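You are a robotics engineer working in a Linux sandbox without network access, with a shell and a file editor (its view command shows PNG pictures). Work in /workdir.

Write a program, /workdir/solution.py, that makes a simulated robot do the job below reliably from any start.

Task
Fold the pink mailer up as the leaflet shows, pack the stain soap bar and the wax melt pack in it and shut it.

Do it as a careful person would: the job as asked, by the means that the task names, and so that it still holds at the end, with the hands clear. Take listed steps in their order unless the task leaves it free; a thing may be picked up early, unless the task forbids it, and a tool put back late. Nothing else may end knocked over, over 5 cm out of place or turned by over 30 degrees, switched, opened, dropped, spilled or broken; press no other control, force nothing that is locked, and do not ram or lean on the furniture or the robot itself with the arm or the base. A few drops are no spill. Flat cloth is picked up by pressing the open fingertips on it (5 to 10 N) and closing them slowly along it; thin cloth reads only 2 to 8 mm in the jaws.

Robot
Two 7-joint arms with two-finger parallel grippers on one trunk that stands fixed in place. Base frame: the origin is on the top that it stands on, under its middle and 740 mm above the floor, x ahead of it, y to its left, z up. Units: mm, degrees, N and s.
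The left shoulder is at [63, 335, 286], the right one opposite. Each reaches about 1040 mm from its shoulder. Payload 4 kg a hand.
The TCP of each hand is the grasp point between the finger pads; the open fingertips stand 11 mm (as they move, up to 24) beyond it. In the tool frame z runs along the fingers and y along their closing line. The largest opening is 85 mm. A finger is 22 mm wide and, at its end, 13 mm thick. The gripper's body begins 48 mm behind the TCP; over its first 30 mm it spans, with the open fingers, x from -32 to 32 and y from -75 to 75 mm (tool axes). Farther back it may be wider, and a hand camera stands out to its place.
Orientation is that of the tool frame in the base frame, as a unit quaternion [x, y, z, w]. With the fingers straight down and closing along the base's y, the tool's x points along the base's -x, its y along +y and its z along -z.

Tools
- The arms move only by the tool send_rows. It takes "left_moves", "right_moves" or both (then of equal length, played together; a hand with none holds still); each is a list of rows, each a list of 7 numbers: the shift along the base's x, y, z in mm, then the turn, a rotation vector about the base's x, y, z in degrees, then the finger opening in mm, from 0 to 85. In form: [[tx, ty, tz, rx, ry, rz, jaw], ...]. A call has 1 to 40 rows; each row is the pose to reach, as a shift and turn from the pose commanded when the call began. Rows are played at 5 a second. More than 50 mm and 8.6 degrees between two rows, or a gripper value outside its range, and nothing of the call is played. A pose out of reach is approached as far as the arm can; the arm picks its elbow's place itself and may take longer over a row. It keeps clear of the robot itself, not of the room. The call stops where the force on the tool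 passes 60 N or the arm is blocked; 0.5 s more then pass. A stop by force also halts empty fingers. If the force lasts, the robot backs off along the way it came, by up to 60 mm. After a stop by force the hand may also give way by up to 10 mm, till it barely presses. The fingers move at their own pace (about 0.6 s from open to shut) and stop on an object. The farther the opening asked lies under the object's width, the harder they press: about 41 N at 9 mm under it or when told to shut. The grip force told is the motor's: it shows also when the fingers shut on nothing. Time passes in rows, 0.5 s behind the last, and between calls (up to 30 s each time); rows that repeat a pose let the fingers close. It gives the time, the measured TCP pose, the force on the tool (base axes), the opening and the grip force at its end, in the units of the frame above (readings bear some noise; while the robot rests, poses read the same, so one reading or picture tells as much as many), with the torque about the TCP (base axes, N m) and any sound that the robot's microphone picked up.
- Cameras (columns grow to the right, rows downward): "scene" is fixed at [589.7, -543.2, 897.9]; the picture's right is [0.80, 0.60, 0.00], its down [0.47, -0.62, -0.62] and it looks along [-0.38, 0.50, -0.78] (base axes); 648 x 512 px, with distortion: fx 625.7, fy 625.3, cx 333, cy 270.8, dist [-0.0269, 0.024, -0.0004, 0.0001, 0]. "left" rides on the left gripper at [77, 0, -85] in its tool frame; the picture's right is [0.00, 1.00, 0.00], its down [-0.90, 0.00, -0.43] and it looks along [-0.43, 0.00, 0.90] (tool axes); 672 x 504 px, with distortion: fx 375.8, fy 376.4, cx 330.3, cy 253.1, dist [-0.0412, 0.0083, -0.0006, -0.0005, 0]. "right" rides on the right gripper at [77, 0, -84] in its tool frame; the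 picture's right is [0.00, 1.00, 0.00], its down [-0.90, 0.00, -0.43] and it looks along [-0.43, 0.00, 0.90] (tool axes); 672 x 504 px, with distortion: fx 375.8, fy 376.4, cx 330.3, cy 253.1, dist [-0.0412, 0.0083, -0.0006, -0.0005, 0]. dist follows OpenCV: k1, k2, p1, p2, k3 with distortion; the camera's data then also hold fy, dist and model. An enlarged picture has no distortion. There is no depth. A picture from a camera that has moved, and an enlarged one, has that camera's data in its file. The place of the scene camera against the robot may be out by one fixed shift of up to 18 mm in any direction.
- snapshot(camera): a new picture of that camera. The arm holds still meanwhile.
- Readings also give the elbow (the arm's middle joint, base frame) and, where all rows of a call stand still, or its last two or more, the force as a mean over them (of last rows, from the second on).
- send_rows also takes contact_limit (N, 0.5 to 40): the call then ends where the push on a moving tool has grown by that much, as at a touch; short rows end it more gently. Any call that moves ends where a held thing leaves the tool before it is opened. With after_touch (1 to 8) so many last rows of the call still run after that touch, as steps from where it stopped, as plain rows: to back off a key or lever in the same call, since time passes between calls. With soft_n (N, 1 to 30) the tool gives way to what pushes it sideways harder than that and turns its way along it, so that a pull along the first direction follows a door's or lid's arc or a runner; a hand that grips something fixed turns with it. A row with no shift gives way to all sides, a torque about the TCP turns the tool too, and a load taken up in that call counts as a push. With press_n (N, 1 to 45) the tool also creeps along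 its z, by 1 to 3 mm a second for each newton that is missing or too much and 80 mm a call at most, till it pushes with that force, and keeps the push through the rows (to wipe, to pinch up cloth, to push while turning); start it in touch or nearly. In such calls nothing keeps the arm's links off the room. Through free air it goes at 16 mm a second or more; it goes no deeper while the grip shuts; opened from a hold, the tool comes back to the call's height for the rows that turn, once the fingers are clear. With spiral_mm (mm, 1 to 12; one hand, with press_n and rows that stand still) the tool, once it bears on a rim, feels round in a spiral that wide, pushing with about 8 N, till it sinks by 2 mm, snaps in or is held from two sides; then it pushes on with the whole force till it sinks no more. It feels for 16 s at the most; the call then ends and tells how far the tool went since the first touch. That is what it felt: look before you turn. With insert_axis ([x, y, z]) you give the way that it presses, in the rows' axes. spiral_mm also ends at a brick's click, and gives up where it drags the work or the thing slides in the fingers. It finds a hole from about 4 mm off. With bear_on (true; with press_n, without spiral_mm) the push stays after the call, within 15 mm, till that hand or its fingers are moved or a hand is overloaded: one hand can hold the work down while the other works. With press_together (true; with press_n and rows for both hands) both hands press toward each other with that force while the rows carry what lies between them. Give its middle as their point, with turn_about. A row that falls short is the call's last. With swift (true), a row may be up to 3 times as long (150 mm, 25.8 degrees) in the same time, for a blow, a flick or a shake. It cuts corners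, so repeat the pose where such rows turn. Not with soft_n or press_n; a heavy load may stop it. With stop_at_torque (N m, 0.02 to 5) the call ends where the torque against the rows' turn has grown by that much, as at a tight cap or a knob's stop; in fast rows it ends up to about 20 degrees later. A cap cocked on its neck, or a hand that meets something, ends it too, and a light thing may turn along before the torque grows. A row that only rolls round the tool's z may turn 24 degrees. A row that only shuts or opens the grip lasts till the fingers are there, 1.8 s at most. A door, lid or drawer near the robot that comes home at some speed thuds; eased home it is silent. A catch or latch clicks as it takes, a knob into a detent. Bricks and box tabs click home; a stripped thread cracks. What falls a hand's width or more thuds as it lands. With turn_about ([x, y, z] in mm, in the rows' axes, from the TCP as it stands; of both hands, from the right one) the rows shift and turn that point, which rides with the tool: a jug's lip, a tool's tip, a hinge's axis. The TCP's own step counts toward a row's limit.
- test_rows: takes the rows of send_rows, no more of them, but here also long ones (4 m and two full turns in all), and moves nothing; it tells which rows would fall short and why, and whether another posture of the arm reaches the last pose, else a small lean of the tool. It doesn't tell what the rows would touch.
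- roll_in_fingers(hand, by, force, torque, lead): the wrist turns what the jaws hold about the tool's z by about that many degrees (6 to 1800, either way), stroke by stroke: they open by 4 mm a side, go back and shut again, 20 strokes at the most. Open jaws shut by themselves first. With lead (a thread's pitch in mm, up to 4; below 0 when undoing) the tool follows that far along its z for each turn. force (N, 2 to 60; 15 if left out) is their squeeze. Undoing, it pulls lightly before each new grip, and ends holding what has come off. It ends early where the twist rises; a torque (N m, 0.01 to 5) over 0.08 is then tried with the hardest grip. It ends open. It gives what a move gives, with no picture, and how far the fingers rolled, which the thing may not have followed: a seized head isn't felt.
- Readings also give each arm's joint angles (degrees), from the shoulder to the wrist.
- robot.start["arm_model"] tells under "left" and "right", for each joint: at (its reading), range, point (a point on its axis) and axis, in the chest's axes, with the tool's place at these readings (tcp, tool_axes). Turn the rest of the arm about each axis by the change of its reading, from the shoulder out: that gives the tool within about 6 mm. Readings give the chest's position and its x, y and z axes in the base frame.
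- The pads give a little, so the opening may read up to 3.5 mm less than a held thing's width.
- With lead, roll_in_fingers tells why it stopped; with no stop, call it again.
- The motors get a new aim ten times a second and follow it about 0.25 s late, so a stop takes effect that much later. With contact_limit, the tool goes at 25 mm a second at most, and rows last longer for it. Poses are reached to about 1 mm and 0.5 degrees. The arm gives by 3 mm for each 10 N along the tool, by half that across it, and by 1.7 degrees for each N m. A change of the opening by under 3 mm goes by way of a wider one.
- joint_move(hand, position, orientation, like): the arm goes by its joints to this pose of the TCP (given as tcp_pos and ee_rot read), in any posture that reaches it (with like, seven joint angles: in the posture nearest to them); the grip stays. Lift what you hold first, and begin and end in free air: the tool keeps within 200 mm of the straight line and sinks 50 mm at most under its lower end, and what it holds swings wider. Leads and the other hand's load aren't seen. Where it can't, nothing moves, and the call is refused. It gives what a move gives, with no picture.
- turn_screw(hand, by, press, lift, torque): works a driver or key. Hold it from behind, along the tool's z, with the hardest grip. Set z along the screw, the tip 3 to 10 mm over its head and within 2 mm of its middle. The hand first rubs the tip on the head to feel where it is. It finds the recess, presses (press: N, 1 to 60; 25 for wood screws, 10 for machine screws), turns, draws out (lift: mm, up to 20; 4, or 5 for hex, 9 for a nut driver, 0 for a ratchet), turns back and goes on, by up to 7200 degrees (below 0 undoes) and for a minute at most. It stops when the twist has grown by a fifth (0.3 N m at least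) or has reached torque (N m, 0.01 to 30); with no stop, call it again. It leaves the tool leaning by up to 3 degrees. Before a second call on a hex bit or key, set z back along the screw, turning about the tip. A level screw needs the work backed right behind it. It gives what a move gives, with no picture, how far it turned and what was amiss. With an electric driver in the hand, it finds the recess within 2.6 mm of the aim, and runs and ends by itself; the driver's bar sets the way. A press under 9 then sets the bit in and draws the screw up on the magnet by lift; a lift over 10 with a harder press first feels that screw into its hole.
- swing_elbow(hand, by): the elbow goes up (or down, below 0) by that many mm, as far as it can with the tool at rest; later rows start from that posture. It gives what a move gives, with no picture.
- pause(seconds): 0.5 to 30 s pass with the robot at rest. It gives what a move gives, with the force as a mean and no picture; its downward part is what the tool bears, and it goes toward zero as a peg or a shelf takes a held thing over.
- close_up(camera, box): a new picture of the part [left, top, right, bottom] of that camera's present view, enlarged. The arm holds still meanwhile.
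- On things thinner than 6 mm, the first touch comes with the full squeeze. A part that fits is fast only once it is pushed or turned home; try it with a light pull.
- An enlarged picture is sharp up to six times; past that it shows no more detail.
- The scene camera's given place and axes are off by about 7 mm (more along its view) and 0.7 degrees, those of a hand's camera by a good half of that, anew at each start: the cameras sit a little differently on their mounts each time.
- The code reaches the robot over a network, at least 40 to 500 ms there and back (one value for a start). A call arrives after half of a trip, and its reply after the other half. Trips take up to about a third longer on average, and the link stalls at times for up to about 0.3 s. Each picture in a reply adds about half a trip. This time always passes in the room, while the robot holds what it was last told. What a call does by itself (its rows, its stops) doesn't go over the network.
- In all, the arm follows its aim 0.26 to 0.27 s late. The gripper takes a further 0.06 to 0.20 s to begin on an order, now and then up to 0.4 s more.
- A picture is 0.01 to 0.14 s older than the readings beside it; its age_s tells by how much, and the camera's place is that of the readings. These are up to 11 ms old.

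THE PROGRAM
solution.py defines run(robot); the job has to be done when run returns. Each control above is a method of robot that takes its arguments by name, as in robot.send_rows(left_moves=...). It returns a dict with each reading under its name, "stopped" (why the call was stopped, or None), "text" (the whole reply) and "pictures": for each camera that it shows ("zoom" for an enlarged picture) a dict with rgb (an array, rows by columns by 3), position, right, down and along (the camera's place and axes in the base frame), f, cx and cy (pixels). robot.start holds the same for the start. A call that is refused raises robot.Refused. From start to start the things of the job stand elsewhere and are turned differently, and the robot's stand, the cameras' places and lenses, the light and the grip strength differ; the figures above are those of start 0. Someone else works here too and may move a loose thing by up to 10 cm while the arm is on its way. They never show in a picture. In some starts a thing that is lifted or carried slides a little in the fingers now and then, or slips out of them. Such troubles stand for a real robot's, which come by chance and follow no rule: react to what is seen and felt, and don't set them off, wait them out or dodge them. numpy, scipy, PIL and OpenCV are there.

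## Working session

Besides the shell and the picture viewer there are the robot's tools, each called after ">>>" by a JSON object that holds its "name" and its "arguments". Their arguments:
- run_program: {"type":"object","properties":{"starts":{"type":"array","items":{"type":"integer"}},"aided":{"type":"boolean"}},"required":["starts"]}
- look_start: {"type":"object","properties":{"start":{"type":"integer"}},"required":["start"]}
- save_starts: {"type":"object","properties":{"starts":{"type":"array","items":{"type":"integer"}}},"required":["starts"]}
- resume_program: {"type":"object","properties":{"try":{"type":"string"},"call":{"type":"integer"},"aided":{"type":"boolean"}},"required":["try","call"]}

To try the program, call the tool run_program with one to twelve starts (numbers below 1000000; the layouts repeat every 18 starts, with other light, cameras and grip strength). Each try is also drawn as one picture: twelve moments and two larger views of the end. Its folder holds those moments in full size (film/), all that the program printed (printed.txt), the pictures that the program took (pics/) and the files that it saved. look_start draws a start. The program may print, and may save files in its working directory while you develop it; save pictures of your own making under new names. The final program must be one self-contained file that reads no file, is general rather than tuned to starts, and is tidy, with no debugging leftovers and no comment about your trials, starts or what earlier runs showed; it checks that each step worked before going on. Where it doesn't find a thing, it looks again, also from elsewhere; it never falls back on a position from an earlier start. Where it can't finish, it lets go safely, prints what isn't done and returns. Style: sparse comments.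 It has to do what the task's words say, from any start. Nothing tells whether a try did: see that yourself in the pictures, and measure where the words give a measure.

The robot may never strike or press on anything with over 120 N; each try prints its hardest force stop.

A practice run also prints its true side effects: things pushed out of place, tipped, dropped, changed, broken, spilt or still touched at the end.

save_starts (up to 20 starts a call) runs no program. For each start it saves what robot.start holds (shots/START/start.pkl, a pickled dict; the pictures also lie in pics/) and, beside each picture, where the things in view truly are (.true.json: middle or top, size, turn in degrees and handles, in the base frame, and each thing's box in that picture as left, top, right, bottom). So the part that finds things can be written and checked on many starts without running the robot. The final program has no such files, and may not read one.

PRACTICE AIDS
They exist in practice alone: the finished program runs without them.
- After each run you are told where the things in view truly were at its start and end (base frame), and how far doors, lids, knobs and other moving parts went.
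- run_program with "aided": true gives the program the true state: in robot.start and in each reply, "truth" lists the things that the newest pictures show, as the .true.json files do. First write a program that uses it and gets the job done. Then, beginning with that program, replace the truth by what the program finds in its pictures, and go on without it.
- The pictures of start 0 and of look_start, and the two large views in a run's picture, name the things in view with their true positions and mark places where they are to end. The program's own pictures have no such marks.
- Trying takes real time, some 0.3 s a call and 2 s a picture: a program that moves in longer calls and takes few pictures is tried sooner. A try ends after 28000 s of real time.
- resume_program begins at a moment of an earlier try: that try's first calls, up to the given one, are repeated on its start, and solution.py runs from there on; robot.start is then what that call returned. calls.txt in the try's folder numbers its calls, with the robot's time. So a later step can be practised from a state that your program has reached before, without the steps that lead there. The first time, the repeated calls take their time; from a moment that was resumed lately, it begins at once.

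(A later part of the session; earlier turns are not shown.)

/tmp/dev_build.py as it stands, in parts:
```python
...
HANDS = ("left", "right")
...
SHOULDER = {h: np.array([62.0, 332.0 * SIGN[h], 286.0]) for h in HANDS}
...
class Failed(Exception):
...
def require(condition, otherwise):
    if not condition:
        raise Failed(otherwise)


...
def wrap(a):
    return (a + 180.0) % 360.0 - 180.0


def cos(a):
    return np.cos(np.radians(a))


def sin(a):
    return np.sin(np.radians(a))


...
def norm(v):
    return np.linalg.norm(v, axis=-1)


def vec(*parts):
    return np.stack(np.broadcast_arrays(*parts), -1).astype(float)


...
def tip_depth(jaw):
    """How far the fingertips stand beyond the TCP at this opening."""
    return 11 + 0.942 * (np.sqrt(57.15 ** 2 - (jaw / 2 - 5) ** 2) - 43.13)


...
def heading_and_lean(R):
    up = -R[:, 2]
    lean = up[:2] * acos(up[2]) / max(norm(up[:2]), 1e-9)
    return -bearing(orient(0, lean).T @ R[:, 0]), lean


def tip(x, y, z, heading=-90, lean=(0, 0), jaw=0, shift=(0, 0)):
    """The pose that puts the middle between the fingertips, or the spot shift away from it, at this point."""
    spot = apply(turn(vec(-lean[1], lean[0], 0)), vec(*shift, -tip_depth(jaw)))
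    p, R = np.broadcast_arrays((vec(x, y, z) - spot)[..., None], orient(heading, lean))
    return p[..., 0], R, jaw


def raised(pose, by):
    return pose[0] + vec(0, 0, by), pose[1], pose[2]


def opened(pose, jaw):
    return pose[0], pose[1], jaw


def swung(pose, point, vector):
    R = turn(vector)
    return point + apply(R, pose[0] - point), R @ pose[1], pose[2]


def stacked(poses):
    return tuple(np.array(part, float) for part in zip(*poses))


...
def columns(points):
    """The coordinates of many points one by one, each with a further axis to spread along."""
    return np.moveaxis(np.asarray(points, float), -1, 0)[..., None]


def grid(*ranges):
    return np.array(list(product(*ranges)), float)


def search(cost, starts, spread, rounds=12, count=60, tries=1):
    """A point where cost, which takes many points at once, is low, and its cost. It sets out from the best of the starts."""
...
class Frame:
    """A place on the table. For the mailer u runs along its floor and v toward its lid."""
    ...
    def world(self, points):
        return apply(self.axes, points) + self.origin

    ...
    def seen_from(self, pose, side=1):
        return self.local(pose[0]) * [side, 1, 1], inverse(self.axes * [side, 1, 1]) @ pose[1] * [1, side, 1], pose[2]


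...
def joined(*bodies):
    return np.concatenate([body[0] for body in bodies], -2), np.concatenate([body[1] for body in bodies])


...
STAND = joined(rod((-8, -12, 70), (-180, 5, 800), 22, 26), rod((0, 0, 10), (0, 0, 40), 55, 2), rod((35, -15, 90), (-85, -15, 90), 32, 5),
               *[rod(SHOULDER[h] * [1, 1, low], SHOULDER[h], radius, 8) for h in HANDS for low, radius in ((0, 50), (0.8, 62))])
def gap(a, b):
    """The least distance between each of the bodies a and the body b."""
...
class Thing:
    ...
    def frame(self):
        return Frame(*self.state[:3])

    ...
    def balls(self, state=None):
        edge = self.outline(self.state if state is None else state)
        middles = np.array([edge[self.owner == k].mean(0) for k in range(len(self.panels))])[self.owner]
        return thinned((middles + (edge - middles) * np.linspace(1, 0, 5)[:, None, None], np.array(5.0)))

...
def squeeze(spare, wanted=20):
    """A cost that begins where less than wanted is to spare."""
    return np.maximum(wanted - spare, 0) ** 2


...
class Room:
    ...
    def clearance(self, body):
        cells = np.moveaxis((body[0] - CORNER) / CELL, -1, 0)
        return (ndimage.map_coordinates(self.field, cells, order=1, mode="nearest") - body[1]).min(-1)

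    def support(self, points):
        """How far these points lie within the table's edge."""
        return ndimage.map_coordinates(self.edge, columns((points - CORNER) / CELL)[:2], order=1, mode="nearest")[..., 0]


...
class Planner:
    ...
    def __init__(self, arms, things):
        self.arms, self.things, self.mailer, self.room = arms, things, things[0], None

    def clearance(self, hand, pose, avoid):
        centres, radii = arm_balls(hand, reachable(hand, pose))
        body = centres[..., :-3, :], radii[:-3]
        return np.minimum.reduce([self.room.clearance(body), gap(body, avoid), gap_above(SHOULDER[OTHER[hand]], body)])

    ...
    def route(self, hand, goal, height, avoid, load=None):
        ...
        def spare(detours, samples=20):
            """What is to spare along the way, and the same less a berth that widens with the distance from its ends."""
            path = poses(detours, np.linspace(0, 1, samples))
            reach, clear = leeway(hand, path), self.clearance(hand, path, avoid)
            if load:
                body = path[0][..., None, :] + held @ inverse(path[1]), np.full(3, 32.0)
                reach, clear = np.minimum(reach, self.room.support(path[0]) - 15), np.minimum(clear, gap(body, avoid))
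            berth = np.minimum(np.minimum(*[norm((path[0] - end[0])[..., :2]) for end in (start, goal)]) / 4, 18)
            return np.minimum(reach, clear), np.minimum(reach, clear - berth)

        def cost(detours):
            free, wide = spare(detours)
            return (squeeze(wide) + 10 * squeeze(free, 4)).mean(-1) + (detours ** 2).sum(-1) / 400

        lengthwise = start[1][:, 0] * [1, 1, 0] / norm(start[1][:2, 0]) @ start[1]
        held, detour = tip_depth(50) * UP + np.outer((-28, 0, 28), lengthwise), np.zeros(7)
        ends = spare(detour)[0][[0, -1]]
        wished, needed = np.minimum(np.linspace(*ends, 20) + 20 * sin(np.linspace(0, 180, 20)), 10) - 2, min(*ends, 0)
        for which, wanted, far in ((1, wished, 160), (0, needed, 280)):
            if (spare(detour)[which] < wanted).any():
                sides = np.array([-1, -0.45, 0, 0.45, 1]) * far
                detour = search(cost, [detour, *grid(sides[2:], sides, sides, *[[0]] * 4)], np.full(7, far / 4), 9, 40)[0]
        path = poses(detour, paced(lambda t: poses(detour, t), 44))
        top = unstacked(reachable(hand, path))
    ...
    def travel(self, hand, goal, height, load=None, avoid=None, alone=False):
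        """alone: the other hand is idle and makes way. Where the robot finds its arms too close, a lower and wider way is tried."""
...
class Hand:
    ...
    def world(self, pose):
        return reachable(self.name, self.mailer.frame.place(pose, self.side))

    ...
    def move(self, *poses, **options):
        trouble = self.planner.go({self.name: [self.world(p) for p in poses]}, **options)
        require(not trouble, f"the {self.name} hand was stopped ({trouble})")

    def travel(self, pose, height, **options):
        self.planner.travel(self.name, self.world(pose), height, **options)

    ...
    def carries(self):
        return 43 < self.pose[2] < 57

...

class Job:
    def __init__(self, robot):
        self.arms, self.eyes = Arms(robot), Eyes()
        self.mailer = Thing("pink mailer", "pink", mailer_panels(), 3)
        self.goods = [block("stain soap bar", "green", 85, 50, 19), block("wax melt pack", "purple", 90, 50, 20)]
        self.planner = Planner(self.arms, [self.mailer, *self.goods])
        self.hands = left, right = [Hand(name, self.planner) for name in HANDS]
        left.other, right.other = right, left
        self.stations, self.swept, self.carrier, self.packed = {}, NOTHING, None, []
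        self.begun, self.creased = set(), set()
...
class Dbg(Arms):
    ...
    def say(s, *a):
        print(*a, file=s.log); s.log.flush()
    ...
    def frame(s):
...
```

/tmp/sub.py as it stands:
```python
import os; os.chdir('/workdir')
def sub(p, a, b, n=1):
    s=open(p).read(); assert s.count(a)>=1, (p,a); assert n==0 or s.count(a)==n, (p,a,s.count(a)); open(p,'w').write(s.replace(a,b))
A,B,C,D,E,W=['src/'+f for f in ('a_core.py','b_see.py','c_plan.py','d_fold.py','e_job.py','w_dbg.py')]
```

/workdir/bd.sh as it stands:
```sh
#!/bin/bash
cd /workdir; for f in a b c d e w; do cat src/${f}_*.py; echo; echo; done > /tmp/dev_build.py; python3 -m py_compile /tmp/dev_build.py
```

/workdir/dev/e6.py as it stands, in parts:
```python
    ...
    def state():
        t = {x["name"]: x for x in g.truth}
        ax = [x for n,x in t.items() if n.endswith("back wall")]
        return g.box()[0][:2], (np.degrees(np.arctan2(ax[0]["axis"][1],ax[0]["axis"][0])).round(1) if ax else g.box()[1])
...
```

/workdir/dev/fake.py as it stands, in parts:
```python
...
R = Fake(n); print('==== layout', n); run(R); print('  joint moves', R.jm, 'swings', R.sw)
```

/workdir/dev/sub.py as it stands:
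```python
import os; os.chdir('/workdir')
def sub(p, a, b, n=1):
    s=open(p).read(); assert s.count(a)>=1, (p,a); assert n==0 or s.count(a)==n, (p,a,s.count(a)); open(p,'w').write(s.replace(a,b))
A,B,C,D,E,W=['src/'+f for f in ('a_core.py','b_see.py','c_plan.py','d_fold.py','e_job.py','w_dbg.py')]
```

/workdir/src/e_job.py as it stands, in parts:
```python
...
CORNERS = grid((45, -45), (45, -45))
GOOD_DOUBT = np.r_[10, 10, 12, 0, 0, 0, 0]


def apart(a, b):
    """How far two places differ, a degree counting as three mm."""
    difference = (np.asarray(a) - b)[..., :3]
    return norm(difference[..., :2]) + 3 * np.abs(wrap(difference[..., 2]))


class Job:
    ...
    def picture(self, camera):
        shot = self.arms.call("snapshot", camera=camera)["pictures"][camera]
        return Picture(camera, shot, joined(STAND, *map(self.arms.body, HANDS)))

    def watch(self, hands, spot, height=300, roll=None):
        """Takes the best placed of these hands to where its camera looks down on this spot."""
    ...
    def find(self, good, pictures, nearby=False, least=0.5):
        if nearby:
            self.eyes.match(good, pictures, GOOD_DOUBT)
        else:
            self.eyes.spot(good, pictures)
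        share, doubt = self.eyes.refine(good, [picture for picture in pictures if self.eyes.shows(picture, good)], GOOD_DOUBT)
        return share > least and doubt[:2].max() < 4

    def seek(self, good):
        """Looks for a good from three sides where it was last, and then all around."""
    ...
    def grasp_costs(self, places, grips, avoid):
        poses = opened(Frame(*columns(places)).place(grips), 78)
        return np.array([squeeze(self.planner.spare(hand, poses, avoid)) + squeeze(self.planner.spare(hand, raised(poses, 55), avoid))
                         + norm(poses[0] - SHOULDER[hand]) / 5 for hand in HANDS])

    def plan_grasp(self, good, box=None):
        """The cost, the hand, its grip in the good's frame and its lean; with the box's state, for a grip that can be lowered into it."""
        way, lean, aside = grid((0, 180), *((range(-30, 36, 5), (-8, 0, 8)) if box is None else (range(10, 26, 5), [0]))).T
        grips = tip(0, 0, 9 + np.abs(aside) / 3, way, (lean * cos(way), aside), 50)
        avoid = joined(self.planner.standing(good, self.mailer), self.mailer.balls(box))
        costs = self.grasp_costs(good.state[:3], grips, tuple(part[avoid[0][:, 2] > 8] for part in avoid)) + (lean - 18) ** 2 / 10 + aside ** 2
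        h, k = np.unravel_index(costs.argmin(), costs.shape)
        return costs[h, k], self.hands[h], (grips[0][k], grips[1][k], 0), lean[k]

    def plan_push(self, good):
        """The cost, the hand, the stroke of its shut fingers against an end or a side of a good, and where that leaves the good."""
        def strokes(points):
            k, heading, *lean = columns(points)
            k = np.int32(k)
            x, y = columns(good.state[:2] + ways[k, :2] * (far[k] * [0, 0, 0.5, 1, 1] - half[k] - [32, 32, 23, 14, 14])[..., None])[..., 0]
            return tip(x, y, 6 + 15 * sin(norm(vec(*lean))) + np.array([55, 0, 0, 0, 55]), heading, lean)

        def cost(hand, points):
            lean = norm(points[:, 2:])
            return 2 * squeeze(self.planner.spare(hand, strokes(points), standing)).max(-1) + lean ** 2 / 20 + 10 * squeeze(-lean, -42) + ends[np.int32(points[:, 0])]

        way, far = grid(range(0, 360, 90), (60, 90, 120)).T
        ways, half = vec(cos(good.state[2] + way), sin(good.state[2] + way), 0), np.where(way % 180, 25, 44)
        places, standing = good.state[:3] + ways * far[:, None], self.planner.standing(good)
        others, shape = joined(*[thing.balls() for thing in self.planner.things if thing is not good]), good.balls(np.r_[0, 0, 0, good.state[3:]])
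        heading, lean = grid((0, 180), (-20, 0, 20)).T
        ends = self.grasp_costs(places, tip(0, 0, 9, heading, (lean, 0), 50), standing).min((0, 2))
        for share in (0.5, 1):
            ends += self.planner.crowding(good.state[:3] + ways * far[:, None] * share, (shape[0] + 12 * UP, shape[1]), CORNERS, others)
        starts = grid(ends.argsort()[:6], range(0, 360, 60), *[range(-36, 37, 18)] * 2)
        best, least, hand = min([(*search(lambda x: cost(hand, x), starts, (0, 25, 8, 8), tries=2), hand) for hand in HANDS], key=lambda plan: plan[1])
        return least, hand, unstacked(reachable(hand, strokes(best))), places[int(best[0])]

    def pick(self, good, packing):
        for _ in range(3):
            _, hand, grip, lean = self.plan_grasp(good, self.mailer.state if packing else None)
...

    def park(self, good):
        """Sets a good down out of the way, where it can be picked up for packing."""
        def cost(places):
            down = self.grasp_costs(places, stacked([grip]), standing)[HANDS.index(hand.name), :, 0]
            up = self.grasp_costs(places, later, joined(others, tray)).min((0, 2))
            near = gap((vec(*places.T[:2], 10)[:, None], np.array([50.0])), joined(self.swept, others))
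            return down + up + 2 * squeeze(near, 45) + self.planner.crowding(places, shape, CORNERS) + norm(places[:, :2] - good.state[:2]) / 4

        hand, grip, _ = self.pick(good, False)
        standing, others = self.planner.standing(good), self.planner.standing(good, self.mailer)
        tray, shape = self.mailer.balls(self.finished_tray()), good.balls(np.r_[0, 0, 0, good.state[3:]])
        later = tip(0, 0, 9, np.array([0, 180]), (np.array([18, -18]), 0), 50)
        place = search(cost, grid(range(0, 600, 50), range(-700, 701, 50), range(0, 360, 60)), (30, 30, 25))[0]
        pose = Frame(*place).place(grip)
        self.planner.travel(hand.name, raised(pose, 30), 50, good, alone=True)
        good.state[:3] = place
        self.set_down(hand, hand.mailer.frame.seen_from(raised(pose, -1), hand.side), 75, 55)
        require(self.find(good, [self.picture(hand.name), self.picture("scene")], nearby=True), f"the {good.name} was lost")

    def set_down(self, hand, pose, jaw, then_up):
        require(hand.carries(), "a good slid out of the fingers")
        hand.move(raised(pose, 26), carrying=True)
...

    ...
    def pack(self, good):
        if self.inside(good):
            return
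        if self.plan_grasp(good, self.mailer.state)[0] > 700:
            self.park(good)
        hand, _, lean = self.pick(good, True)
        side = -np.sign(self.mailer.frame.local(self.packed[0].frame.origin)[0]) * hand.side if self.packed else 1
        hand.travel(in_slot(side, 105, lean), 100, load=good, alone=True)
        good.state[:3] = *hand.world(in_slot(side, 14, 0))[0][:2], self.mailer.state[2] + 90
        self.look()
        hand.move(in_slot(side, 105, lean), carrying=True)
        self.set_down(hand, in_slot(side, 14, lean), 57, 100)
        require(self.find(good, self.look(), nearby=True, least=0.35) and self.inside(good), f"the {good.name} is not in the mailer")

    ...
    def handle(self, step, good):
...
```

```bash
cd /workdir && cp src_ctx19/e_job.py src/e_job.py && cat > /tmp/edit2.py <<'EOF'
exec(open('/workdir/dev/sub.py').read())
s = open(E).read()
a, b = s.index("    def plan_grasp("), s.index("    def park(")
s = s[:a] + '''    def plan_grasp(self, good, box=None):
        """The cost, the hand, its poses in the good's frame before and after shutting, and its lean. With the box's state: to pack it."""
        way, lean, aside, shift, skew = (FREE_GRIPS if box is None else PACKING_GRIPS).T
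        grips = tip(shift, 0, 9 + np.abs(aside) / 3, way, (lean * cos(way), aside), 50)
        approaches = swung(grips, vec(shift, 0, 0), vec(0, 0, skew))
        avoid = joined(self.planner.standing(good, self.mailer), self.mailer.balls(box))
        costs = self.grasp_costs(good.state[:3], approaches, tuple(part[avoid[0][:, 2] > 8] for part in avoid))
        costs += (lean - 18) ** 2 / 10 + aside ** 2 + 5 * np.abs(shift) + 10 * np.abs(skew)
        h, k = np.unravel_index(costs.argmin(), costs.shape)
        return costs[h, k], self.hands[h], *[(p[k], R[k], 0) for p, R, _ in (approaches, grips)], lean[k]

    def pick(self, good, packing):
        for _ in range(3):
            if packing and self.plan_grasp(good, self.mailer.state)[0] > 700:
                self.park(good)
            _, hand, approach, grip, lean = self.plan_grasp(good, self.mailer.state if packing else None)
            planned, above = good.state.copy(), opened(raised(good.frame.place(approach), 55), 78)
            self.planner.travel(hand.name, above, 90, alone=True)
            if not self.find(good, [self.picture(hand.name)], nearby=True):
                good.state = planned
                self.seek(good)
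            elif apart(good.state, planned) < 40:
                break
        else:
            raise Failed(f"the {good.name} did not stay in its place")
        pose = hand.mailer.frame.seen_from(opened(good.frame.place(approach), 78), hand.side)
        hand.move(raised(pose, 40))
        hand.move(pose, step=5, contact_limit=10)
        hand.grip(0)
        hand.move(raised(hand.aim, 35), carrying=True)
        require(hand.carries(), f"the {good.name} was not caught")
        self.planner.overhang = -(grip[0] + tip_depth(50) * grip[1][:, 2])[0] * np.sign(grip[1][0, 0])
        return hand, grip, lean

''' + s[b:]
open(E, 'w').write(s)
sub(E, '''        if self.plan_grasp(good, self.mailer.state)[0] > 700:
            self.park(good)
        hand, _, lean''', '''        hand, _, lean''')
sub(E, "GOOD_DOUBT = np.r_[10, 10, 12, 0, 0, 0, 0]\n", '''GOOD_DOUBT = np.r_[10, 10, 12, 0, 0, 0, 0]
# Grips on a good: heading, lean along it, lean aside, shift from its middle, and a skew that shutting turns out.
FREE_GRIPS = grid((0, 180), range(-30, 41, 5), (-8, 0, 8), (0, -28, 28), (0, -18, 18))
PACKING_GRIPS = grid((0, 180), range(10, 26, 5), [0], [0], [0])
''')
sub(C, "self.arms, self.things, self.mailer, self.room = arms, things, things[0], None\n",
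       "self.arms, self.things, self.mailer, self.room = arms, things, things[0], None\n        self.overhang = 0  # from the fingertips to the middle of a carried good\n")
sub(C, '''                reach, clear = np.minimum(reach, self.room.support(path[0]) - 15), np.minimum(clear, gap(body, avoid))
''', '''                reach = np.minimum(reach, self.room.support(path[0]) - 15)
                clear = np.minimum.reduce([clear, gap(body, avoid), self.room.clearance(body)])
''')
sub(C, "np.outer((-28, 0, 28), lengthwise)", "np.outer(self.overhang + np.array([-28, 0, 28]), lengthwise)")
EOF
python3 /tmp/edit2.py && cat > /tmp/x_ex.py <<'EOF'


_Job2, _ALL = Job, FREE_GRIPS


class Job(_Job2):
    def plan_grasp(s, good, box=None):
        r = super().plan_grasp(good, box)
        if box is None:
            t = r[3][0] + tip_depth(50) * r[3][1][:, 2]
            s.say("   GRASP", good.colour, good.state[:3].round(), round(r[0]), r[1].name, "lean", heading_and_lean(r[3][1])[1].round(), "shift", round(t[0]), "skew", round(wrap(heading_and_lean(r[2][1])[0] - heading_and_lean(r[3][1])[0])))
        return r
    def corner(s, good):
        global FREE_GRIPS
        FREE_GRIPS = np.array([g for g in _ALL if g[1] >= 35 and g[3] * cos(g[0]) > 1 and g[4] == s.skew])
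        try: hand, grip, _ = s.pick(good, False)
        finally: FREE_GRIPS = _ALL
        standing, others = s.planner.standing(good), s.mailer.balls()
        def cost(p):
            down = s.grasp_costs(p, stacked([grip]), standing)[HANDS.index(hand.name), :, 0]
            body = Frame(*columns(p)).world(shape[0]), shape[1]
            return (down / 3 + 10 * (norm(p[:, :2] - SHOULDER[hand.name][:2]) - 92) ** 2 + 10 * squeeze(gap(body, joined(others, standing)), 12) + 10 * squeeze(gap(body, STAND), 8)
                    + 10 * squeeze(s.planner.room.support(vec(*p.T[:2], 0)), 50))
        shape = good.balls(np.r_[0, 0, 0, good.state[3:]])
        a, yaw = grid(range(0, 360, 20), range(0, 360, 20)).T
        place, least = search(cost, np.c_[SHOULDER[hand.name][:2] + 98 * vec(cos(a), sin(a)), yaw], (8, 8, 10))
        s.say("CORNER", place.round(), round(least), round(norm(place[:2] - SHOULDER[hand.name][:2])))
        pose = Frame(*place).place(grip)
        s.planner.travel(hand.name, raised(pose, 30), 50, good, alone=True)
        good.state[:3] = place
        s.set_down(hand, hand.mailer.frame.seen_from(raised(pose, -1), hand.side), 75, 55)
        s.watch([hand.name], np.array([330, 150 * hand.side]), 250)
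        s.seek(good)
    def steps(s):
        for part in super().steps():
            if part.startswith("making room") and min(norm(s.mailer.state[:2] - p) for p in ((222, -108), (183, -58))) > 12:
                for good, s.skew in zip(s.goods, (18, -18)):
                    s.handle(s.corner, good); s.handle(s.park, good)
                raise KeyboardInterrupt
            yield part
EOF
./bd.sh && cat /tmp/x_ex.py >> /tmp/dev_build.py && (timeout 250 python3 dev/fake.py 2 | tail -12; grep -E "GRASP|CORNER|route|FAILED|CRASH|STOPPED" /tmp/fake/2/log.txt)
```

```text
==== layout 2
PLAN cpu 2 50 {'walls': ([300.0, 0.0, 90.0], 0), 'ears': ([300.0, 0.0, 90.0], 0), 'sides': ([300.0, 0.0, 90.0], 0), 'bend': ([284.0, 17.0, 91.0], 12), 'shut': ([284.0, 17.0, 91.0], 7), 'tilt': ([346.0, -131.0, 77.0], 4)}
  1 l d 341..483 q7 90 room -14 ['corner', 'pick', 'travel']
  park green [ 41. 422. 213.] [ 53. 489. 253.]
  park purple [ -8. 392. 248.] [182. 545. 129.]
  joint moves 10 swings 0
   GRASP green [ 81. 579. 163.] 420 left lean [-35.  -0.] shift -28 skew 18
   route l True spare -14 -14 54 rows 25 top 315 cpu 0.2
CORNER [ 41. 422. 213.] 23 92
   GRASP green [ 41. 422. 213.] 231 left lean [-35.  -0.] shift -28 skew 0
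   GRASP purple [ 122.  -31. -111.] 434 left lean [-35.  -0.] shift -28 skew -18
CORNER [ -8. 392. 248.] 127 92
   GRASP purple [ -8. 392. 248.] 547 left lean [-35.  -0.] shift -28 skew 0
STOPPED
```

```bash
cd /workdir && cat > /tmp/edit3.py <<'EOF'
exec(open('/workdir/dev/sub.py').read())
s = open(E).read()
a, b = s.index("    def plan_grasp("), s.index("    def park(")
s = s[:a] + '''    def plan_grasp(self, good, box=None):
        """The cost, the hand and the figures of its grip; with the box's state, for a grip that can be lowered into it."""
        _, lean, aside, shift, skew = options = (FREE_GRIPS if box is None else PACKING_GRIPS).T
        avoid = joined(self.planner.standing(good, self.mailer), self.mailer.balls(box))
        costs = self.grasp_costs(good.state[:3], grip_on_good(*options), tuple(part[avoid[0][:, 2] > 8] for part in avoid))
        costs += (lean - 18) ** 2 / 10 + aside ** 2 + 5 * np.abs(shift) + 10 * np.abs(skew)
        h, k = np.unravel_index(costs.argmin(), costs.shape)
        return costs[h, k], self.hands[h], options[:, k]

    def pick(self, good, packing):
        for _ in range(3):
            if packing and self.plan_grasp(good, self.mailer.state)[0] > 700:
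                self.park(good)
            _, hand, (heading, lean, aside, shift, skew) = self.plan_grasp(good, self.mailer.state if packing else None)
            planned, approach = good.state.copy(), opened(grip_on_good(heading, lean, aside, shift, skew), 78)
            self.planner.travel(hand.name, raised(good.frame.place(approach), 55), 90, alone=True)
            if not self.find(good, [self.picture(hand.name)], nearby=True):
                good.state = planned
                self.seek(good)
            elif apart(good.state, planned) < 40:
                break
        else:
            raise Failed(f"the {good.name} did not stay in its place")
        pose = hand.mailer.frame.seen_from(good.frame.place(approach), hand.side)
        hand.move(raised(pose, 40))
        hand.move(pose, step=5, contact_limit=10)
        hand.grip(0)
        hand.move(raised(hand.aim, 35), carrying=True)
        require(hand.carries(), f"the {good.name} was not caught")
        self.planner.overhang = -shift * cos(heading)
        return hand, opened(grip_on_good(heading, lean, aside, shift), 0), lean

''' + s[b:]
open(E, 'w').write(s)
sub(E, "# Grips on a good: heading, lean along it, lean aside, shift from its middle, and a skew that shutting turns out.\n", "")
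sub(E, '''class Job:
''', '''def grip_on_good(heading, lean, aside, shift, skew=0):
    """A grip in a good's frame, shifted along it from its middle. Shutting the fingers turns the good by the skew."""
    return swung(tip(shift, 0, 9 + np.abs(aside) / 3, heading, (lean * cos(heading), aside), 50), vec(shift, 0, 0), vec(0, 0, skew))


class Job:
''')
x = open('/tmp/x_ex.py').read()
a, b = x.index("        if box is None:"), x.index("        return r\n")
open('/tmp/x_ex.py', 'w').write(x[:a] + '''        if box is None: s.say("   GRASP", good.colour, good.state[:3].round(), round(r[0]), r[1].name, r[2])\n''' + x[b:])
EOF
python3 /tmp/edit3.py; ./bd.sh && cat /tmp/x_ex.py >> /tmp/dev_build.py && (timeout 250 python3 dev/fake.py 2 | tail -4; grep -E "GRASP|CORNER|route|FAILED|CRASH|STOPPED" /tmp/fake/2/log.txt) & (sleep 3; cd /workdir; timeout 300 python3 dev/fake.py 0 | tail -6); wait; cp /tmp/dev_build.py solution.py
```

```text
  1 l d 341..483 q7 90 room -14 ['corner', 'pick', 'travel']
  park green [ 41. 422. 213.] [ 53. 489. 253.]
  park purple [ -8. 392. 248.] [182. 545. 129.]
  joint moves 10 swings 0
   GRASP green [ 81. 579. 163.] 420 left [180.  35.   0. -28.  18.]
   route l True spare -14 -14 54 rows 25 top 315 cpu 0.2
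CORNER [ 41. 422. 213.] 23 92
   GRASP green [ 41. 422. 213.] 231 left [180.  35.   0. -28.   0.]
   GRASP purple [ 122.  -31. -111.] 434 left [180.  35.   0. -28. -18.]
CORNER [ -8. 392. 248.] 127 92
   route l True spare 32 28 28 rows 20 top 121 cpu 0.2
   GRASP purple [ -8. 392. 248.] 547 left [180.  35.   0. -28.   0.]
   route l True spare 29 28 29 rows 17 top 122 cpu 0.2
STOPPED
==== layout 0
PLAN cpu 4 55 {'walls': ([300.0, 0.0, 90.0], 0), 'ears': ([300.0, 0.0, 90.0], 0), 'sides': ([300.0, 0.0, 90.0], 0), 'bend': ([284.0, 17.0, 91.0], 12), 'shut': ([284.0, 17.0, 91.0], 7), 'tilt': ([346.0, -131.0, 77.0], 4)}
  25 l d 312..315 q7 18 room -62 ['bear', 'travel', 'travel']
  32 l d 280..321 q7 101 room -49 ['tilt_floor', 'make_way', 'travel']
DONE 288 503 cpu 82
  joint moves 14 swings 6
```

>>> {"name": "run_program", "arguments": {"starts": [216,163,0,2,7,14], "aided": true}}

```text
start 216: the program ran to its end; ended at 234 s after 152 calls; force stops 0; side effects: none; picture: runs/098_start216/film.png
truly, at the start (base frame, mm): pink mailer middle [222.0, -108.0, 2.0], turned 119.0 degrees; stain soap bar middle [91.0, 199.0, 10.0], turned 8.0 degrees; pink mailer inside top [218.0, -110.0, 3.0], turned 119.0 degrees; wax melt pack middle [199.0, -401.0, 10.0], turned 131.0 degrees; pink mailer left front ear middle [358.0, -171.0, 2.0], turned to -0.0 degrees (shut 90.0, open 0.0); pink mailer front wall middle [301.0, -65.0, 2.0], turned to 0.0 degrees (shut 90.0, open 0.0); pink mailer left inner wall middle [318.0, -283.0, 2.0], turned to 0.0 degrees (shut 90.0, open 0.0); pink mailer right front ear middle [241.0, 41.0, 2.0], turned to -0.0 degrees (shut 90.0, open 0.0); pink mailer left wall top middle [301.0, -253.0, 2.0], turned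 to 0.0 degrees (shut 90.0, open 0.0)
truly, at the end (base frame, mm): pink mailer middle [222.0, -108.0, 2.0], turned 119.0 degrees; stain soap bar middle [71.0, 297.0, 10.0], turned 0.0 degrees; pink mailer inside top [218.0, -110.0, 3.0], turned 119.0 degrees; wax melt pack middle [199.0, -401.0, 10.0], turned 131.0 degrees; pink mailer right inner wall middle [126.0, 66.0, 2.0], turned to 0.0 degrees (shut 90.0, open 0.0); pink mailer right wall top middle [142.0, 36.0, 2.0], turned to 0.0 degrees (shut 90.0, open 0.0); pink mailer right front ear middle [241.0, 41.0, 2.0], turned to -0.0 degrees (shut 90.0, open 0.0); pink mailer right outer wall middle [159.0, 6.0, 2.0], turned to -0.0 degrees (shut 90.0, open 0.0); pink mailer right back ear middle [85.0, -45.0, 2.0], turned to 0.0 degrees (shut 90.0, open 0.0); pink mailer front wall middle [301.0, -65.0, 2.0], turned to 0.0 degrees (shut 90.0, open 0.0); pink mailer right lid wing middle [11.0, -98.0, 2.0], turned to 0.0 degrees (shut 90.0, open 0.0); leaflet middle [-206.0, 13.0, 133.0], turned 98.0 degrees
truly, parts that move: pink mailer left front ear turns from 90 (shut) to 0 (open) degrees: -0 at the start, -0 to -0 on the way, -0 at the end; pink mailer front wall turns from 90 (shut) to 0 (open) degrees: 0 at the start, 0 to 0 on the way, 0 at the end; pink mailer left inner wall turns from 90 (shut) to 0 (open) degrees: 0 at the start, 0 to 0 on the way, 0 at the end; pink mailer right front ear turns from 90 (shut) to 0 (open) degrees: -0 at the start, -0 to -0 on the way, -0 at the end; pink mailer left wall top turns from 90 (shut) to 0 (open) degrees: 0 at the start, 0 to 0 on the way, 0 at the end; pink mailer left outer wall turns from 90 (shut) to 0 (open) degrees: -0 at the start, -0 to -0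 on the way, -0 at the end; pink mailer right outer wall turns from 90 (shut) to 0 (open) degrees: -0 at the start, -0 to -0 on the way, -0 at the end; pink mailer right wall top turns from 90 (shut) to 0 (open) degrees: 0 at the start, 0 to 0 on the way, 0 at the end
Not done from making room for the mailer on: the left hand did not get to its place (out of reach).

start 163: the program ran to its end; ended at 1153 s after 635 calls; force stops 0; side effects: none; picture: runs/098_start163/film.png
truly, at the start (base frame, mm): pink mailer middle [183.0, -58.0, 2.0], turned -138.0 degrees; stain soap bar middle [220.0, -491.0, 10.0], turned 170.0 degrees; pink mailer inside top [185.0, -61.0, 3.0], turned -138.0 degrees; wax melt pack middle [11.0, 214.0, 10.0], turned -128.0 degrees; leaflet middle [537.0, -120.0, 133.0], turned -95.0 degrees; pink mailer left lid wing middle [385.0, -119.0, 2.0], turned to 0.0 degrees (shut 90.0, open 0.0); pink mailer left back ear middle [333.0, -44.0, 2.0], turned to 0.0 degrees (shut 90.0, open 0.0); pink mailer lid middle [302.0, -192.0, 2.0], turned to -0.0 degrees (shut 90.0, open 0.0); pink mailer left inner wall middle [332.0, 75.0, 2.0], turned to 0.0 degrees (shut 90.0, open 0.0); pink mailer left wall top middle [306.0, 52.0, 2.0], turned to 0.0 degrees (shut 90.0, open 0.0); pink mailer tuck flap middle [359.0, -256.0, 2.0], turned to -0.0 degrees (shut 90.0, open 0.0); pink mailer left outer wall middle [280.0, 29.0, 2.0], turned to -0.0 degrees (shut 90.0, open 0.0); pink mailer back wall middle [243.0, -126.0, 2.0], turned to -0.0 degrees (shut 90.0, open 0.0); pink mailer left front ear middle [214.0, 89.0, 2.0], turned to -0.0 degrees (shut 90.0, open 0.0)
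truly, at the end (base frame, mm): pink mailer left wall top middle [287.0, -113.0, 64.0], turned to 92.9 degrees (shut 90.0, open 0.0); pink mailer right wall top middle [283.0, 78.0, 64.0], turned to 92.4 degrees (shut 90.0, open 0.0); pink mailer left outer wall middle [287.0, -116.0, 33.0], turned to 89.6 degrees (shut 90.0, open 0.0); pink mailer left front ear middle [320.0, -112.0, 32.0], turned to 89.5 degrees (shut 90.0, open 0.0); pink mailer left lid wing middle [287.0, -105.0, 39.0], turned to 89.0 degrees (shut 90.0, open 0.0); pink mailer right front ear middle [316.0, 78.0, 32.0], turned to 89.5 degrees (shut 90.0, open 0.0); pink mailer left inner wall middle [287.0, -109.0, 33.0], turned to 86.4 degrees (shut 90.0, open 0.0); pink mailer right outer wall middle [283.0, 81.0, 33.0], turned to 89.6 degrees (shut 90.0, open 0.0); pink mailer right lid wing middle [283.0, 70.0, 39.0], turned to 89.0 degrees (shut 90.0, open 0.0); pink mailer right inner wall middle [283.0, 74.0, 33.0], turned to 86.9 degrees (shut 90.0, open 0.0); pink mailer lid middle [285.0, -17.0, 62.0], turned to 91.1 degrees (shut 90.0, open 0.0); pink mailer front wall middle [345.0, -16.0, 33.0], turned to 89.1 degrees (shut 90.0, open 0.0); pink mailer tuck flap middle [342.0, -16.0, 32.0], turned to 88.5 degrees (shut 90.0, open 0.0); leaflet middle [539.0, -120.0, 133.0], turned -94.0 degrees; pink mailer back wall middle [227.0, -19.0, 33.0], turned to 91.2 degrees (shut 90.0, open 0.0); pen pot middle [580.0, 500.0, 49.0], turned -82.0 degrees
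truly, parts that move: pink mailer left lid wing turns from 90 (shut) to 0 (open) degrees: 0 at the start, 0 to 103.7 on the way, 89 at the end; pink mailer left back ear turns from 90 (shut) to 0 (open) degrees: 0 at the start, -10.3 to 172 on the way, 89.5 at the end; pink mailer lid turns from 90 (shut) to 0 (open) degrees: -0 at the start, -16.5 to 91.1 on the way, 91.1 at the end; pink mailer left inner wall turns from 90 (shut) to 0 (open) degrees: 0 at the start, -3 to 110.7 on the way, 86.4 at the end; pink mailer left wall top turns from 90 (shut) to 0 (open) degrees: 0 at the start, -3.6 to 98.1 on the way, 92.9 at the end; pink mailer tuck flap turns from 90 (shut) to 0 (open) degrees: -0 at the start, -0 to 113.1 on the way, 88.5 at the end; pink mailer left outer wall turns from 90 (shut) to 0 (open) degrees: -0 at the start, -0.3 to 90.5 on the way, 89.6 at the end; pink mailer back wall turns from 90 (shut) to 0 (open) degrees: -0 at the start, -0 to 142.3 on the way, 91.2 at the end
DONE 634 1152 cpu 194

start 0: the program ran to its end; ended at 810 s after 514 calls; force stops 0; side effects: none; picture: runs/098_start0/film.png
truly, at the start (base frame, mm): pink mailer middle [222.0, -108.0, 2.0], turned 119.0 degrees; stain soap bar middle [91.0, 199.0, 10.0], turned 8.0 degrees; pink mailer inside top [218.0, -110.0, 3.0], turned 119.0 degrees; wax melt pack middle [199.0, -401.0, 10.0], turned 131.0 degrees; pink mailer left front ear middle [358.0, -171.0, 2.0], turned to -0.0 degrees (shut 90.0, open 0.0); pink mailer front wall middle [301.0, -65.0, 2.0], turned to 0.0 degrees (shut 90.0, open 0.0); pink mailer left inner wall middle [318.0, -283.0, 2.0], turned to 0.0 degrees (shut 90.0, open 0.0); pink mailer right front ear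 middle [241.0, 41.0, 2.0], turned to -0.0 degrees (shut 90.0, open 0.0); pink mailer left outer wall middle [284.0, -222.0, 2.0], turned to -0.0 degrees (shut 90.0, open 0.0); pink mailer left wall top middle [301.0, -253.0, 2.0], turned to 0.0 degrees (shut 90.0, open 0.0)
truly, at the end (base frame, mm): pink mailer middle [303.0, -13.0, 2.0], turned 92.0 degrees; pink mailer left wall top middle [306.0, -108.0, 64.0], turned to 93.0 degrees (shut 90.0, open 0.0); pink mailer right wall top middle [300.0, 82.0, 64.0], turned to 94.3 degrees (shut 90.0, open 0.0); pink mailer left outer wall middle [306.0, -112.0, 33.0], turned to 89.6 degrees (shut 90.0, open 0.0); pink mailer right outer wall middle [300.0, 85.0, 33.0], turned to 89.6 degrees (shut 90.0, open 0.0); pink mailer left front ear middle [339.0, -107.0, 32.0], turned to 89.5 degrees (shut 90.0, open 0.0); pink mailer right front ear middle [334.0, 83.0, 32.0], turned to 89.5 degrees (shut 90.0, open 0.0); pink mailer left lid wing middle [305.0, -100.0, 39.0], turned to 89.0 degrees (shut 90.0, open 0.0); pink mailer right lid wing middle [300.0, 74.0, 39.0], turned to 89.0 degrees (shut 90.0, open 0.0); pink mailer left inner wall middle [306.0, -104.0, 33.0], turned to 86.3 degrees (shut 90.0, open 0.0); pink mailer right inner wall middle [301.0, 78.0, 33.0], turned to 85.0 degrees (shut 90.0, open 0.0); pink mailer lid middle [303.0, -13.0, 62.0], turned to 91.1 degrees (shut 90.0, open 0.0); pink mailer front wall middle [363.0, -11.0, 33.0], turned to 89.1 degrees (shut 90.0, open 0.0); pink mailer tuck flap middle [360.0, -11.0, 32.0], turned to 88.5 degrees (shut 90.0, open 0.0); pink mailer back wall middle [245.0, -15.0, 33.0], turned to 91.2 degrees (shut 90.0, open 0.0)
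truly, parts that move: pink mailer left front ear turns from 90 (shut) to 0 (open) degrees: -0 at the start, -8.3 to 172 on the way, 89.5 at the end; pink mailer front wall turns from 90 (shut) to 0 (open) degrees: 0 at the start, -1.1 to 142.2 on the way, 89.1 at the end; pink mailer left inner wall turns from 90 (shut) to 0 (open) degrees: 0 at the start, -2.3 to 111.7 on the way, 86.3 at the end; pink mailer right front ear turns from 90 (shut) to 0 (open) degrees: -0 at the start, -8.3 to 133.7 on the way, 89.5 at the end; pink mailer left outer wall turns from 90 (shut) to 0 (open) degrees: -0 at the start, -0.1 to 90.4 on the way, 89.6 at the end; pink mailer left wall top turns from 90 (shut) to 0 (open) degrees: 0 at the start, -3.7 to 96.4 on the way, 93 at the end; pink mailer right outer wall turns from 90 (shut) to 0 (open) degrees: -0 at the start, -0.1 to 90.4 on the way, 89.6 at the end; pink mailer right wall top turns from 90 (shut) to 0 (open) degrees: 0 at the start, -3.4 to 99.7 on the way, 94.3 at the end
DONE 514 810 cpu 133

start 2: the program ran to its end; ended at 374 s after 205 calls; force stops 0; side effects: none; picture: runs/098_start2/film.png
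truly, at the start (base frame, mm): pink mailer middle [246.0, 224.0, 2.0], turned 102.0 degrees; stain soap bar middle [81.0, 579.0, 10.0], turned 163.0 degrees; pink mailer inside top [242.0, 223.0, 3.0], turned 102.0 degrees; wax melt pack middle [122.0, -31.0, 10.0], turned -111.0 degrees; pink mailer left inner wall middle [286.0, 29.0, 2.0], turned to 0.0 degrees (shut 90.0, open 0.0); pink mailer left wall top middle [279.0, 63.0, 2.0], turned to 0.0 degrees (shut 90.0, open 0.0); pink mailer left front ear middle [357.0, 123.0, 2.0], turned to -0.0 degrees (shut 90.0, open 0.0); pink mailer left outer wall middle [272.0, 97.0, 2.0], turned to -0.0 degrees (shut 90.0, open 0.0); pink mailer left back ear middle [183.0, 88.0, 2.0], turned to 0.0 degrees (shut 90.0, open 0.0); pink mailer front wall middle [334.0, 242.0, 2.0], turned to 0.0 degrees (shut 90.0, open 0.0); pink mailer left lid wing middle [91.0, 80.0, 2.0], turned to 0.0 degrees (shut 90.0, open 0.0); pink mailer back wall middle [157.0, 206.0, 2.0], turned to -0.0 degrees (shut 90.0, open 0.0); pink mailer right inner wall middle [206.0, 419.0, 2.0], turned to 0.0 degrees (shut 90.0, open 0.0)
truly, at the end (base frame, mm): pink mailer middle [246.0, 224.0, 2.0], turned 102.0 degrees; stain soap bar middle [39.0, 482.0, 10.0], turned -94.0 degrees; pink mailer inside top [242.0, 223.0, 3.0], turned 102.0 degrees; wax melt pack middle [162.0, 541.0, 10.0], turned -1.0 degrees; pink mailer right inner wall middle [206.0, 419.0, 2.0], turned to 0.0 degrees (shut 90.0, open 0.0); pink mailer right wall top middle [213.0, 386.0, 2.0], turned to 0.0 degrees (shut 90.0, open 0.0); pink mailer right outer wall middle [220.0, 352.0, 2.0], turned to -0.0 degrees (shut 90.0, open 0.0); pink mailer right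 back ear middle [134.0, 325.0, 2.0], turned to 0.0 degrees (shut 90.0, open 0.0); pink mailer left inner wall middle [286.0, 29.0, 2.0], turned to 0.0 degrees (shut 90.0, open 0.0); pink mailer left wall top middle [279.0, 63.0, 2.0], turned to 0.0 degrees (shut 90.0, open 0.0); pink mailer right front ear middle [309.0, 361.0, 2.0], turned to -0.0 degrees (shut 90.0, open 0.0); pink mailer right lid wing middle [47.0, 296.0, 2.0], turned to 0.0 degrees (shut 90.0, open 0.0); pink mailer left outer wall middle [272.0, 97.0, 2.0], turned to -0.0 degrees (shut 90.0, open 0.0); pink mailer left back ear middle [183.0, 88.0, 2.0], turned to 0.0 degrees (shut 90.0, open 0.0); pink mailer left front ear middle [357.0, 123.0, 2.0], turned to -0.0 degrees (shut 90.0, open 0.0); pink mailer left lid wing middle [91.0, 80.0, 2.0], turned to 0.0 degrees (shut 90.0, open 0.0)
truly, parts that move: pink mailer left inner wall turns from 90 (shut) to 0 (open) degrees: 0 at the start, 0 to 0 on the way, 0 at the end; pink mailer left wall top turns from 90 (shut) to 0 (open) degrees: 0 at the start, 0 to 0 on the way, 0 at the end; pink mailer left front ear turns from 90 (shut) to 0 (open) degrees: -0 at the start, -0 to -0 on the way, -0 at the end; pink mailer left outer wall turns from 90 (shut) to 0 (open) degrees: -0 at the start, -0 to -0 on the way, -0 at the end; pink mailer left back ear turns from 90 (shut) to 0 (open) degrees: 0 at the start, 0 to 0 on the way, 0 at the end; pink mailer front wall turns from 90 (shut) to 0 (open) degrees: 0 at the start, 0 to 0 on the way, 0 at the end; pink mailer left lid wing turns from 90 (shut) to 0 (open) degrees: 0 at the start, 0 to 0 on the way, 0 at the end; pink mailer back wall turns from 90 (shut) to 0 (open) degrees: -0 at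 the start, -0 to -0 on the way, -0 at the end

start 7: the program ran to its end; ended at 350 s after 176 calls; force stops 0; side effects: none; picture: runs/098_start7/film.png
truly, at the start (base frame, mm): pink mailer middle [45.0, 167.0, 2.0], turned -93.0 degrees; stain soap bar middle [143.0, -221.0, 10.0], turned -158.0 degrees; wax melt pack middle [239.0, 470.0, 10.0], turned -9.0 degrees; leaflet middle [435.0, 266.0, 133.0], turned -88.0 degrees; pink mailer tuck flap middle [310.0, 154.0, 2.0], turned to -0.0 degrees (shut 90.0, open 0.0); pink mailer right lid wing middle [220.0, 48.0, 2.0], turned to 0.0 degrees (shut 90.0, open 0.0); pink mailer lid middle [225.0, 158.0, 2.0], turned to -0.0 degrees (shut 90.0, open 0.0); pink mailer right back ear middle [128.0, 42.0, 2.0], turned to 0.0 degrees (shut 90.0, open 0.0); pink mailer left lid wing middle [231.0, 268.0, 2.0], turned to 0.0 degrees (shut 90.0, open 0.0); pink mailer back wall middle [136.0, 163.0, 2.0], turned to -0.0 degrees (shut 90.0, open 0.0); pen pot middle [530.0, 750.0, 49.0], turned -82.0 degrees; pink mailer left back ear middle [141.0, 284.0, 2.0], turned to 0.0 degrees (shut 90.0, open 0.0); pink mailer right outer wall middle [39.0, 37.0, 2.0], turned to -0.0 degrees (shut 90.0, open 0.0); pink mailer right wall top middle [37.0, 2.0, 2.0], turned to 0.0 degrees (shut 90.0, open 0.0); pink mailer right inner wall middle [35.0, -32.0, 2.0], turned to 0.0 degrees (shut 90.0, open 0.0)
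truly, at the end (base frame, mm): pink mailer middle [45.0, 167.0, 2.0], turned -93.0 degrees; stain soap bar middle [545.0, -275.0, 10.0], turned 32.0 degrees; pink mailer inside top [49.0, 167.0, 3.0], turned -93.0 degrees; wax melt pack middle [154.0, 485.0, 10.0], turned 15.0 degrees; pink mailer left inner wall middle [55.0, 366.0, 2.0], turned to 0.1 degrees (shut 90.0, open 0.0); pink mailer left wall top middle [53.0, 332.0, 2.0], turned to 0.0 degrees (shut 90.0, open 0.0); pink mailer left back ear middle [140.0, 284.0, 2.0], turned to -0.1 degrees (shut 90.0, open 0.0); pink mailer left lid wing middle [230.0, 269.0, 2.0], turned to -0.0 degrees (shut 90.0, open 0.0); pink mailer left outer wall middle [52.0, 297.0, 2.0], turned to -0.1 degrees (shut 90.0, open 0.0); pink mailer left front ear middle [-38.0, 293.0, 2.0], turned to -0.0 degrees (shut 90.0, open 0.0); leaflet middle [456.0, 265.0, 133.0], turned -92.0 degrees; pink mailer back wall middle [136.0, 163.0, 2.0], turned to -0.0 degrees (shut 90.0, open 0.0); pink mailer lid middle [224.0, 158.0, 2.0], turned to 0.2 degrees (shut 90.0, open 0.0); pink mailer tuck flap middle [309.0, 154.0, 2.0], turned to -0.0 degrees (shut 90.0, open 0.0); pink mailer front wall middle [-45.0, 172.0, 2.0], turned to -0.0 degrees (shut 90.0, open 0.0); pen pot middle [530.0, 750.0, 49.0], turned -82.0 degrees
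truly, parts that move: pink mailer tuck flap turns from 90 (shut) to 0 (open) degrees: -0 at the start, -0 to -0 on the way, -0 at the end; pink mailer right lid wing turns from 90 (shut) to 0 (open) degrees: 0 at the start, 0 to 0 on the way, 0 at the end; pink mailer lid turns from 90 (shut) to 0 (open) degrees: -0 at the start, -0 to 0.2 on the way, 0.2 at the end; pink mailer right back ear turns from 90 (shut) to 0 (open) degrees: 0 at the start, 0 to 0 on the way, 0 at the end; pink mailer left lid wing turns from 90 (shut) to 0 (open) degrees: 0 at the start, 0 to 0 on the way, -0 at the end; pink mailer back wall turns from 90 (shut) to 0 (open) degrees: -0 at the start, -0 to -0 on the way, -0 at the end; pink mailer left back ear turns from 90 (shut) to 0 (open) degrees: 0 at the start, -0.1 to 0 on the way, -0.1 at the end; pink mailer right outer wall turns from 90 (shut) to 0 (open) degrees: -0 at the start, -0 to -0 on the way, 0 at the end

start 14: the program ran to its end; ended at 278 s after 144 calls; force stops 0; side effects: none; picture: runs/098_start14/film.png
truly, at the start (base frame, mm): pink mailer middle [385.0, 150.0, 2.0], turned 6.0 degrees; stain soap bar middle [656.0, 527.0, 10.0], turned 117.0 degrees; pink mailer inside top [385.0, 154.0, 3.0], turned 6.0 degrees; wax melt pack middle [176.0, -29.0, 10.0], turned 12.0 degrees; pink mailer front wall middle [396.0, 61.0, 2.0], turned to 0.0 degrees (shut 90.0, open 0.0); pink mailer left front ear middle [275.0, 48.0, 2.0], turned to -0.0 degrees (shut 90.0, open 0.0); pink mailer right front ear middle [516.0, 75.0, 2.0], turned to -0.0 degrees (shut 90.0, open 0.0); pink mailer left outer wall middle [256.0, 136.0, 2.0], turned to -0.0 degrees (shut 90.0, open 0.0);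 leaflet middle [302.0, 579.0, 133.0], turned 34.0 degrees; pink mailer left wall top middle [222.0, 132.0, 2.0], turned to 0.0 degrees (shut 90.0, open 0.0); pink mailer right outer wall middle [515.0, 165.0, 2.0], turned to -0.0 degrees (shut 90.0, open 0.0); pink mailer left inner wall middle [188.0, 128.0, 2.0], turned to 0.0 degrees (shut 90.0, open 0.0); pink mailer back wall middle [375.0, 240.0, 2.0], turned to -0.0 degrees (shut 90.0, open 0.0); pink mailer right wall top middle [549.0, 169.0, 2.0], turned to 0.0 degrees (shut 90.0, open 0.0); pink mailer left back ear middle [255.0, 225.0, 2.0], turned to 0.0 degrees (shut 90.0, open 0.0); pink mailer right inner wall middle [583.0, 173.0, 2.0], turned to 0.0 degrees (shut 90.0, open 0.0)
truly, at the end (base frame, mm): pink mailer middle [385.0, 150.0, 2.0], turned 6.0 degrees; stain soap bar middle [57.0, 230.0, 10.0], turned 121.0 degrees; pink mailer inside top [385.0, 154.0, 3.0], turned 6.0 degrees; wax melt pack middle [123.0, -188.0, 10.0], turned 66.0 degrees; pink mailer back wall middle [375.0, 240.0, 2.0], turned to -0.0 degrees (shut 90.0, open 0.0); pink mailer lid middle [365.0, 329.0, 2.0], turned to -0.0 degrees (shut 90.0, open 0.0); pink mailer left back ear middle [255.0, 225.0, 2.0], turned to 0.0 degrees (shut 90.0, open 0.0); pink mailer right back ear middle [496.0, 253.0, 2.0], turned to 0.0 degrees (shut 90.0, open 0.0); pink mailer left lid wing middle [256.0, 317.0, 2.0], turned to 0.0 degrees (shut 90.0, open 0.0); pink mailer left outer wall middle [256.0, 136.0, 2.0], turned to -0.0 degrees (shut 90.0, open 0.0); pink mailer right lid wing middle [475.0, 342.0, 2.0], turned to 0.0 degrees (shut 90.0, open 0.0); pink mailer right outer wall middle [515.0, 165.0, 2.0], turned to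 -0.0 degrees (shut 90.0, open 0.0); pink mailer left wall top middle [222.0, 132.0, 2.0], turned to 0.0 degrees (shut 90.0, open 0.0); pink mailer front wall middle [396.0, 61.0, 2.0], turned to 0.0 degrees (shut 90.0, open 0.0); pink mailer tuck flap middle [356.0, 413.0, 2.0], turned to -0.0 degrees (shut 90.0, open 0.0); pink mailer left front ear middle [275.0, 48.0, 2.0], turned to -0.0 degrees (shut 90.0, open 0.0)
truly, parts that move: pink mailer front wall turns from 90 (shut) to 0 (open) degrees: 0 at the start, 0 to 0 on the way, 0 at the end; pink mailer left front ear turns from 90 (shut) to 0 (open) degrees: -0 at the start, -0 to -0 on the way, -0 at the end; pink mailer right front ear turns from 90 (shut) to 0 (open) degrees: -0 at the start, -0 to -0 on the way, -0 at the end; pink mailer left outer wall turns from 90 (shut) to 0 (open) degrees: -0 at the start, -0 to -0 on the way, -0 at the end; pink mailer left wall top turns from 90 (shut) to 0 (open) degrees: 0 at the start, 0 to 0 on the way, 0 at the end; pink mailer right outer wall turns from 90 (shut) to 0 (open) degrees: -0 at the start, -0 to -0 on the way, -0 at the end; pink mailer left inner wall turns from 90 (shut) to 0 (open) degrees: 0 at the start, 0 to 0 on the way, 0 at the end; pink mailer back wall turns from 90 (shut) to 0 (open) degrees: -0 at the start, -0 to -0 on the way, -0 at the end
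```

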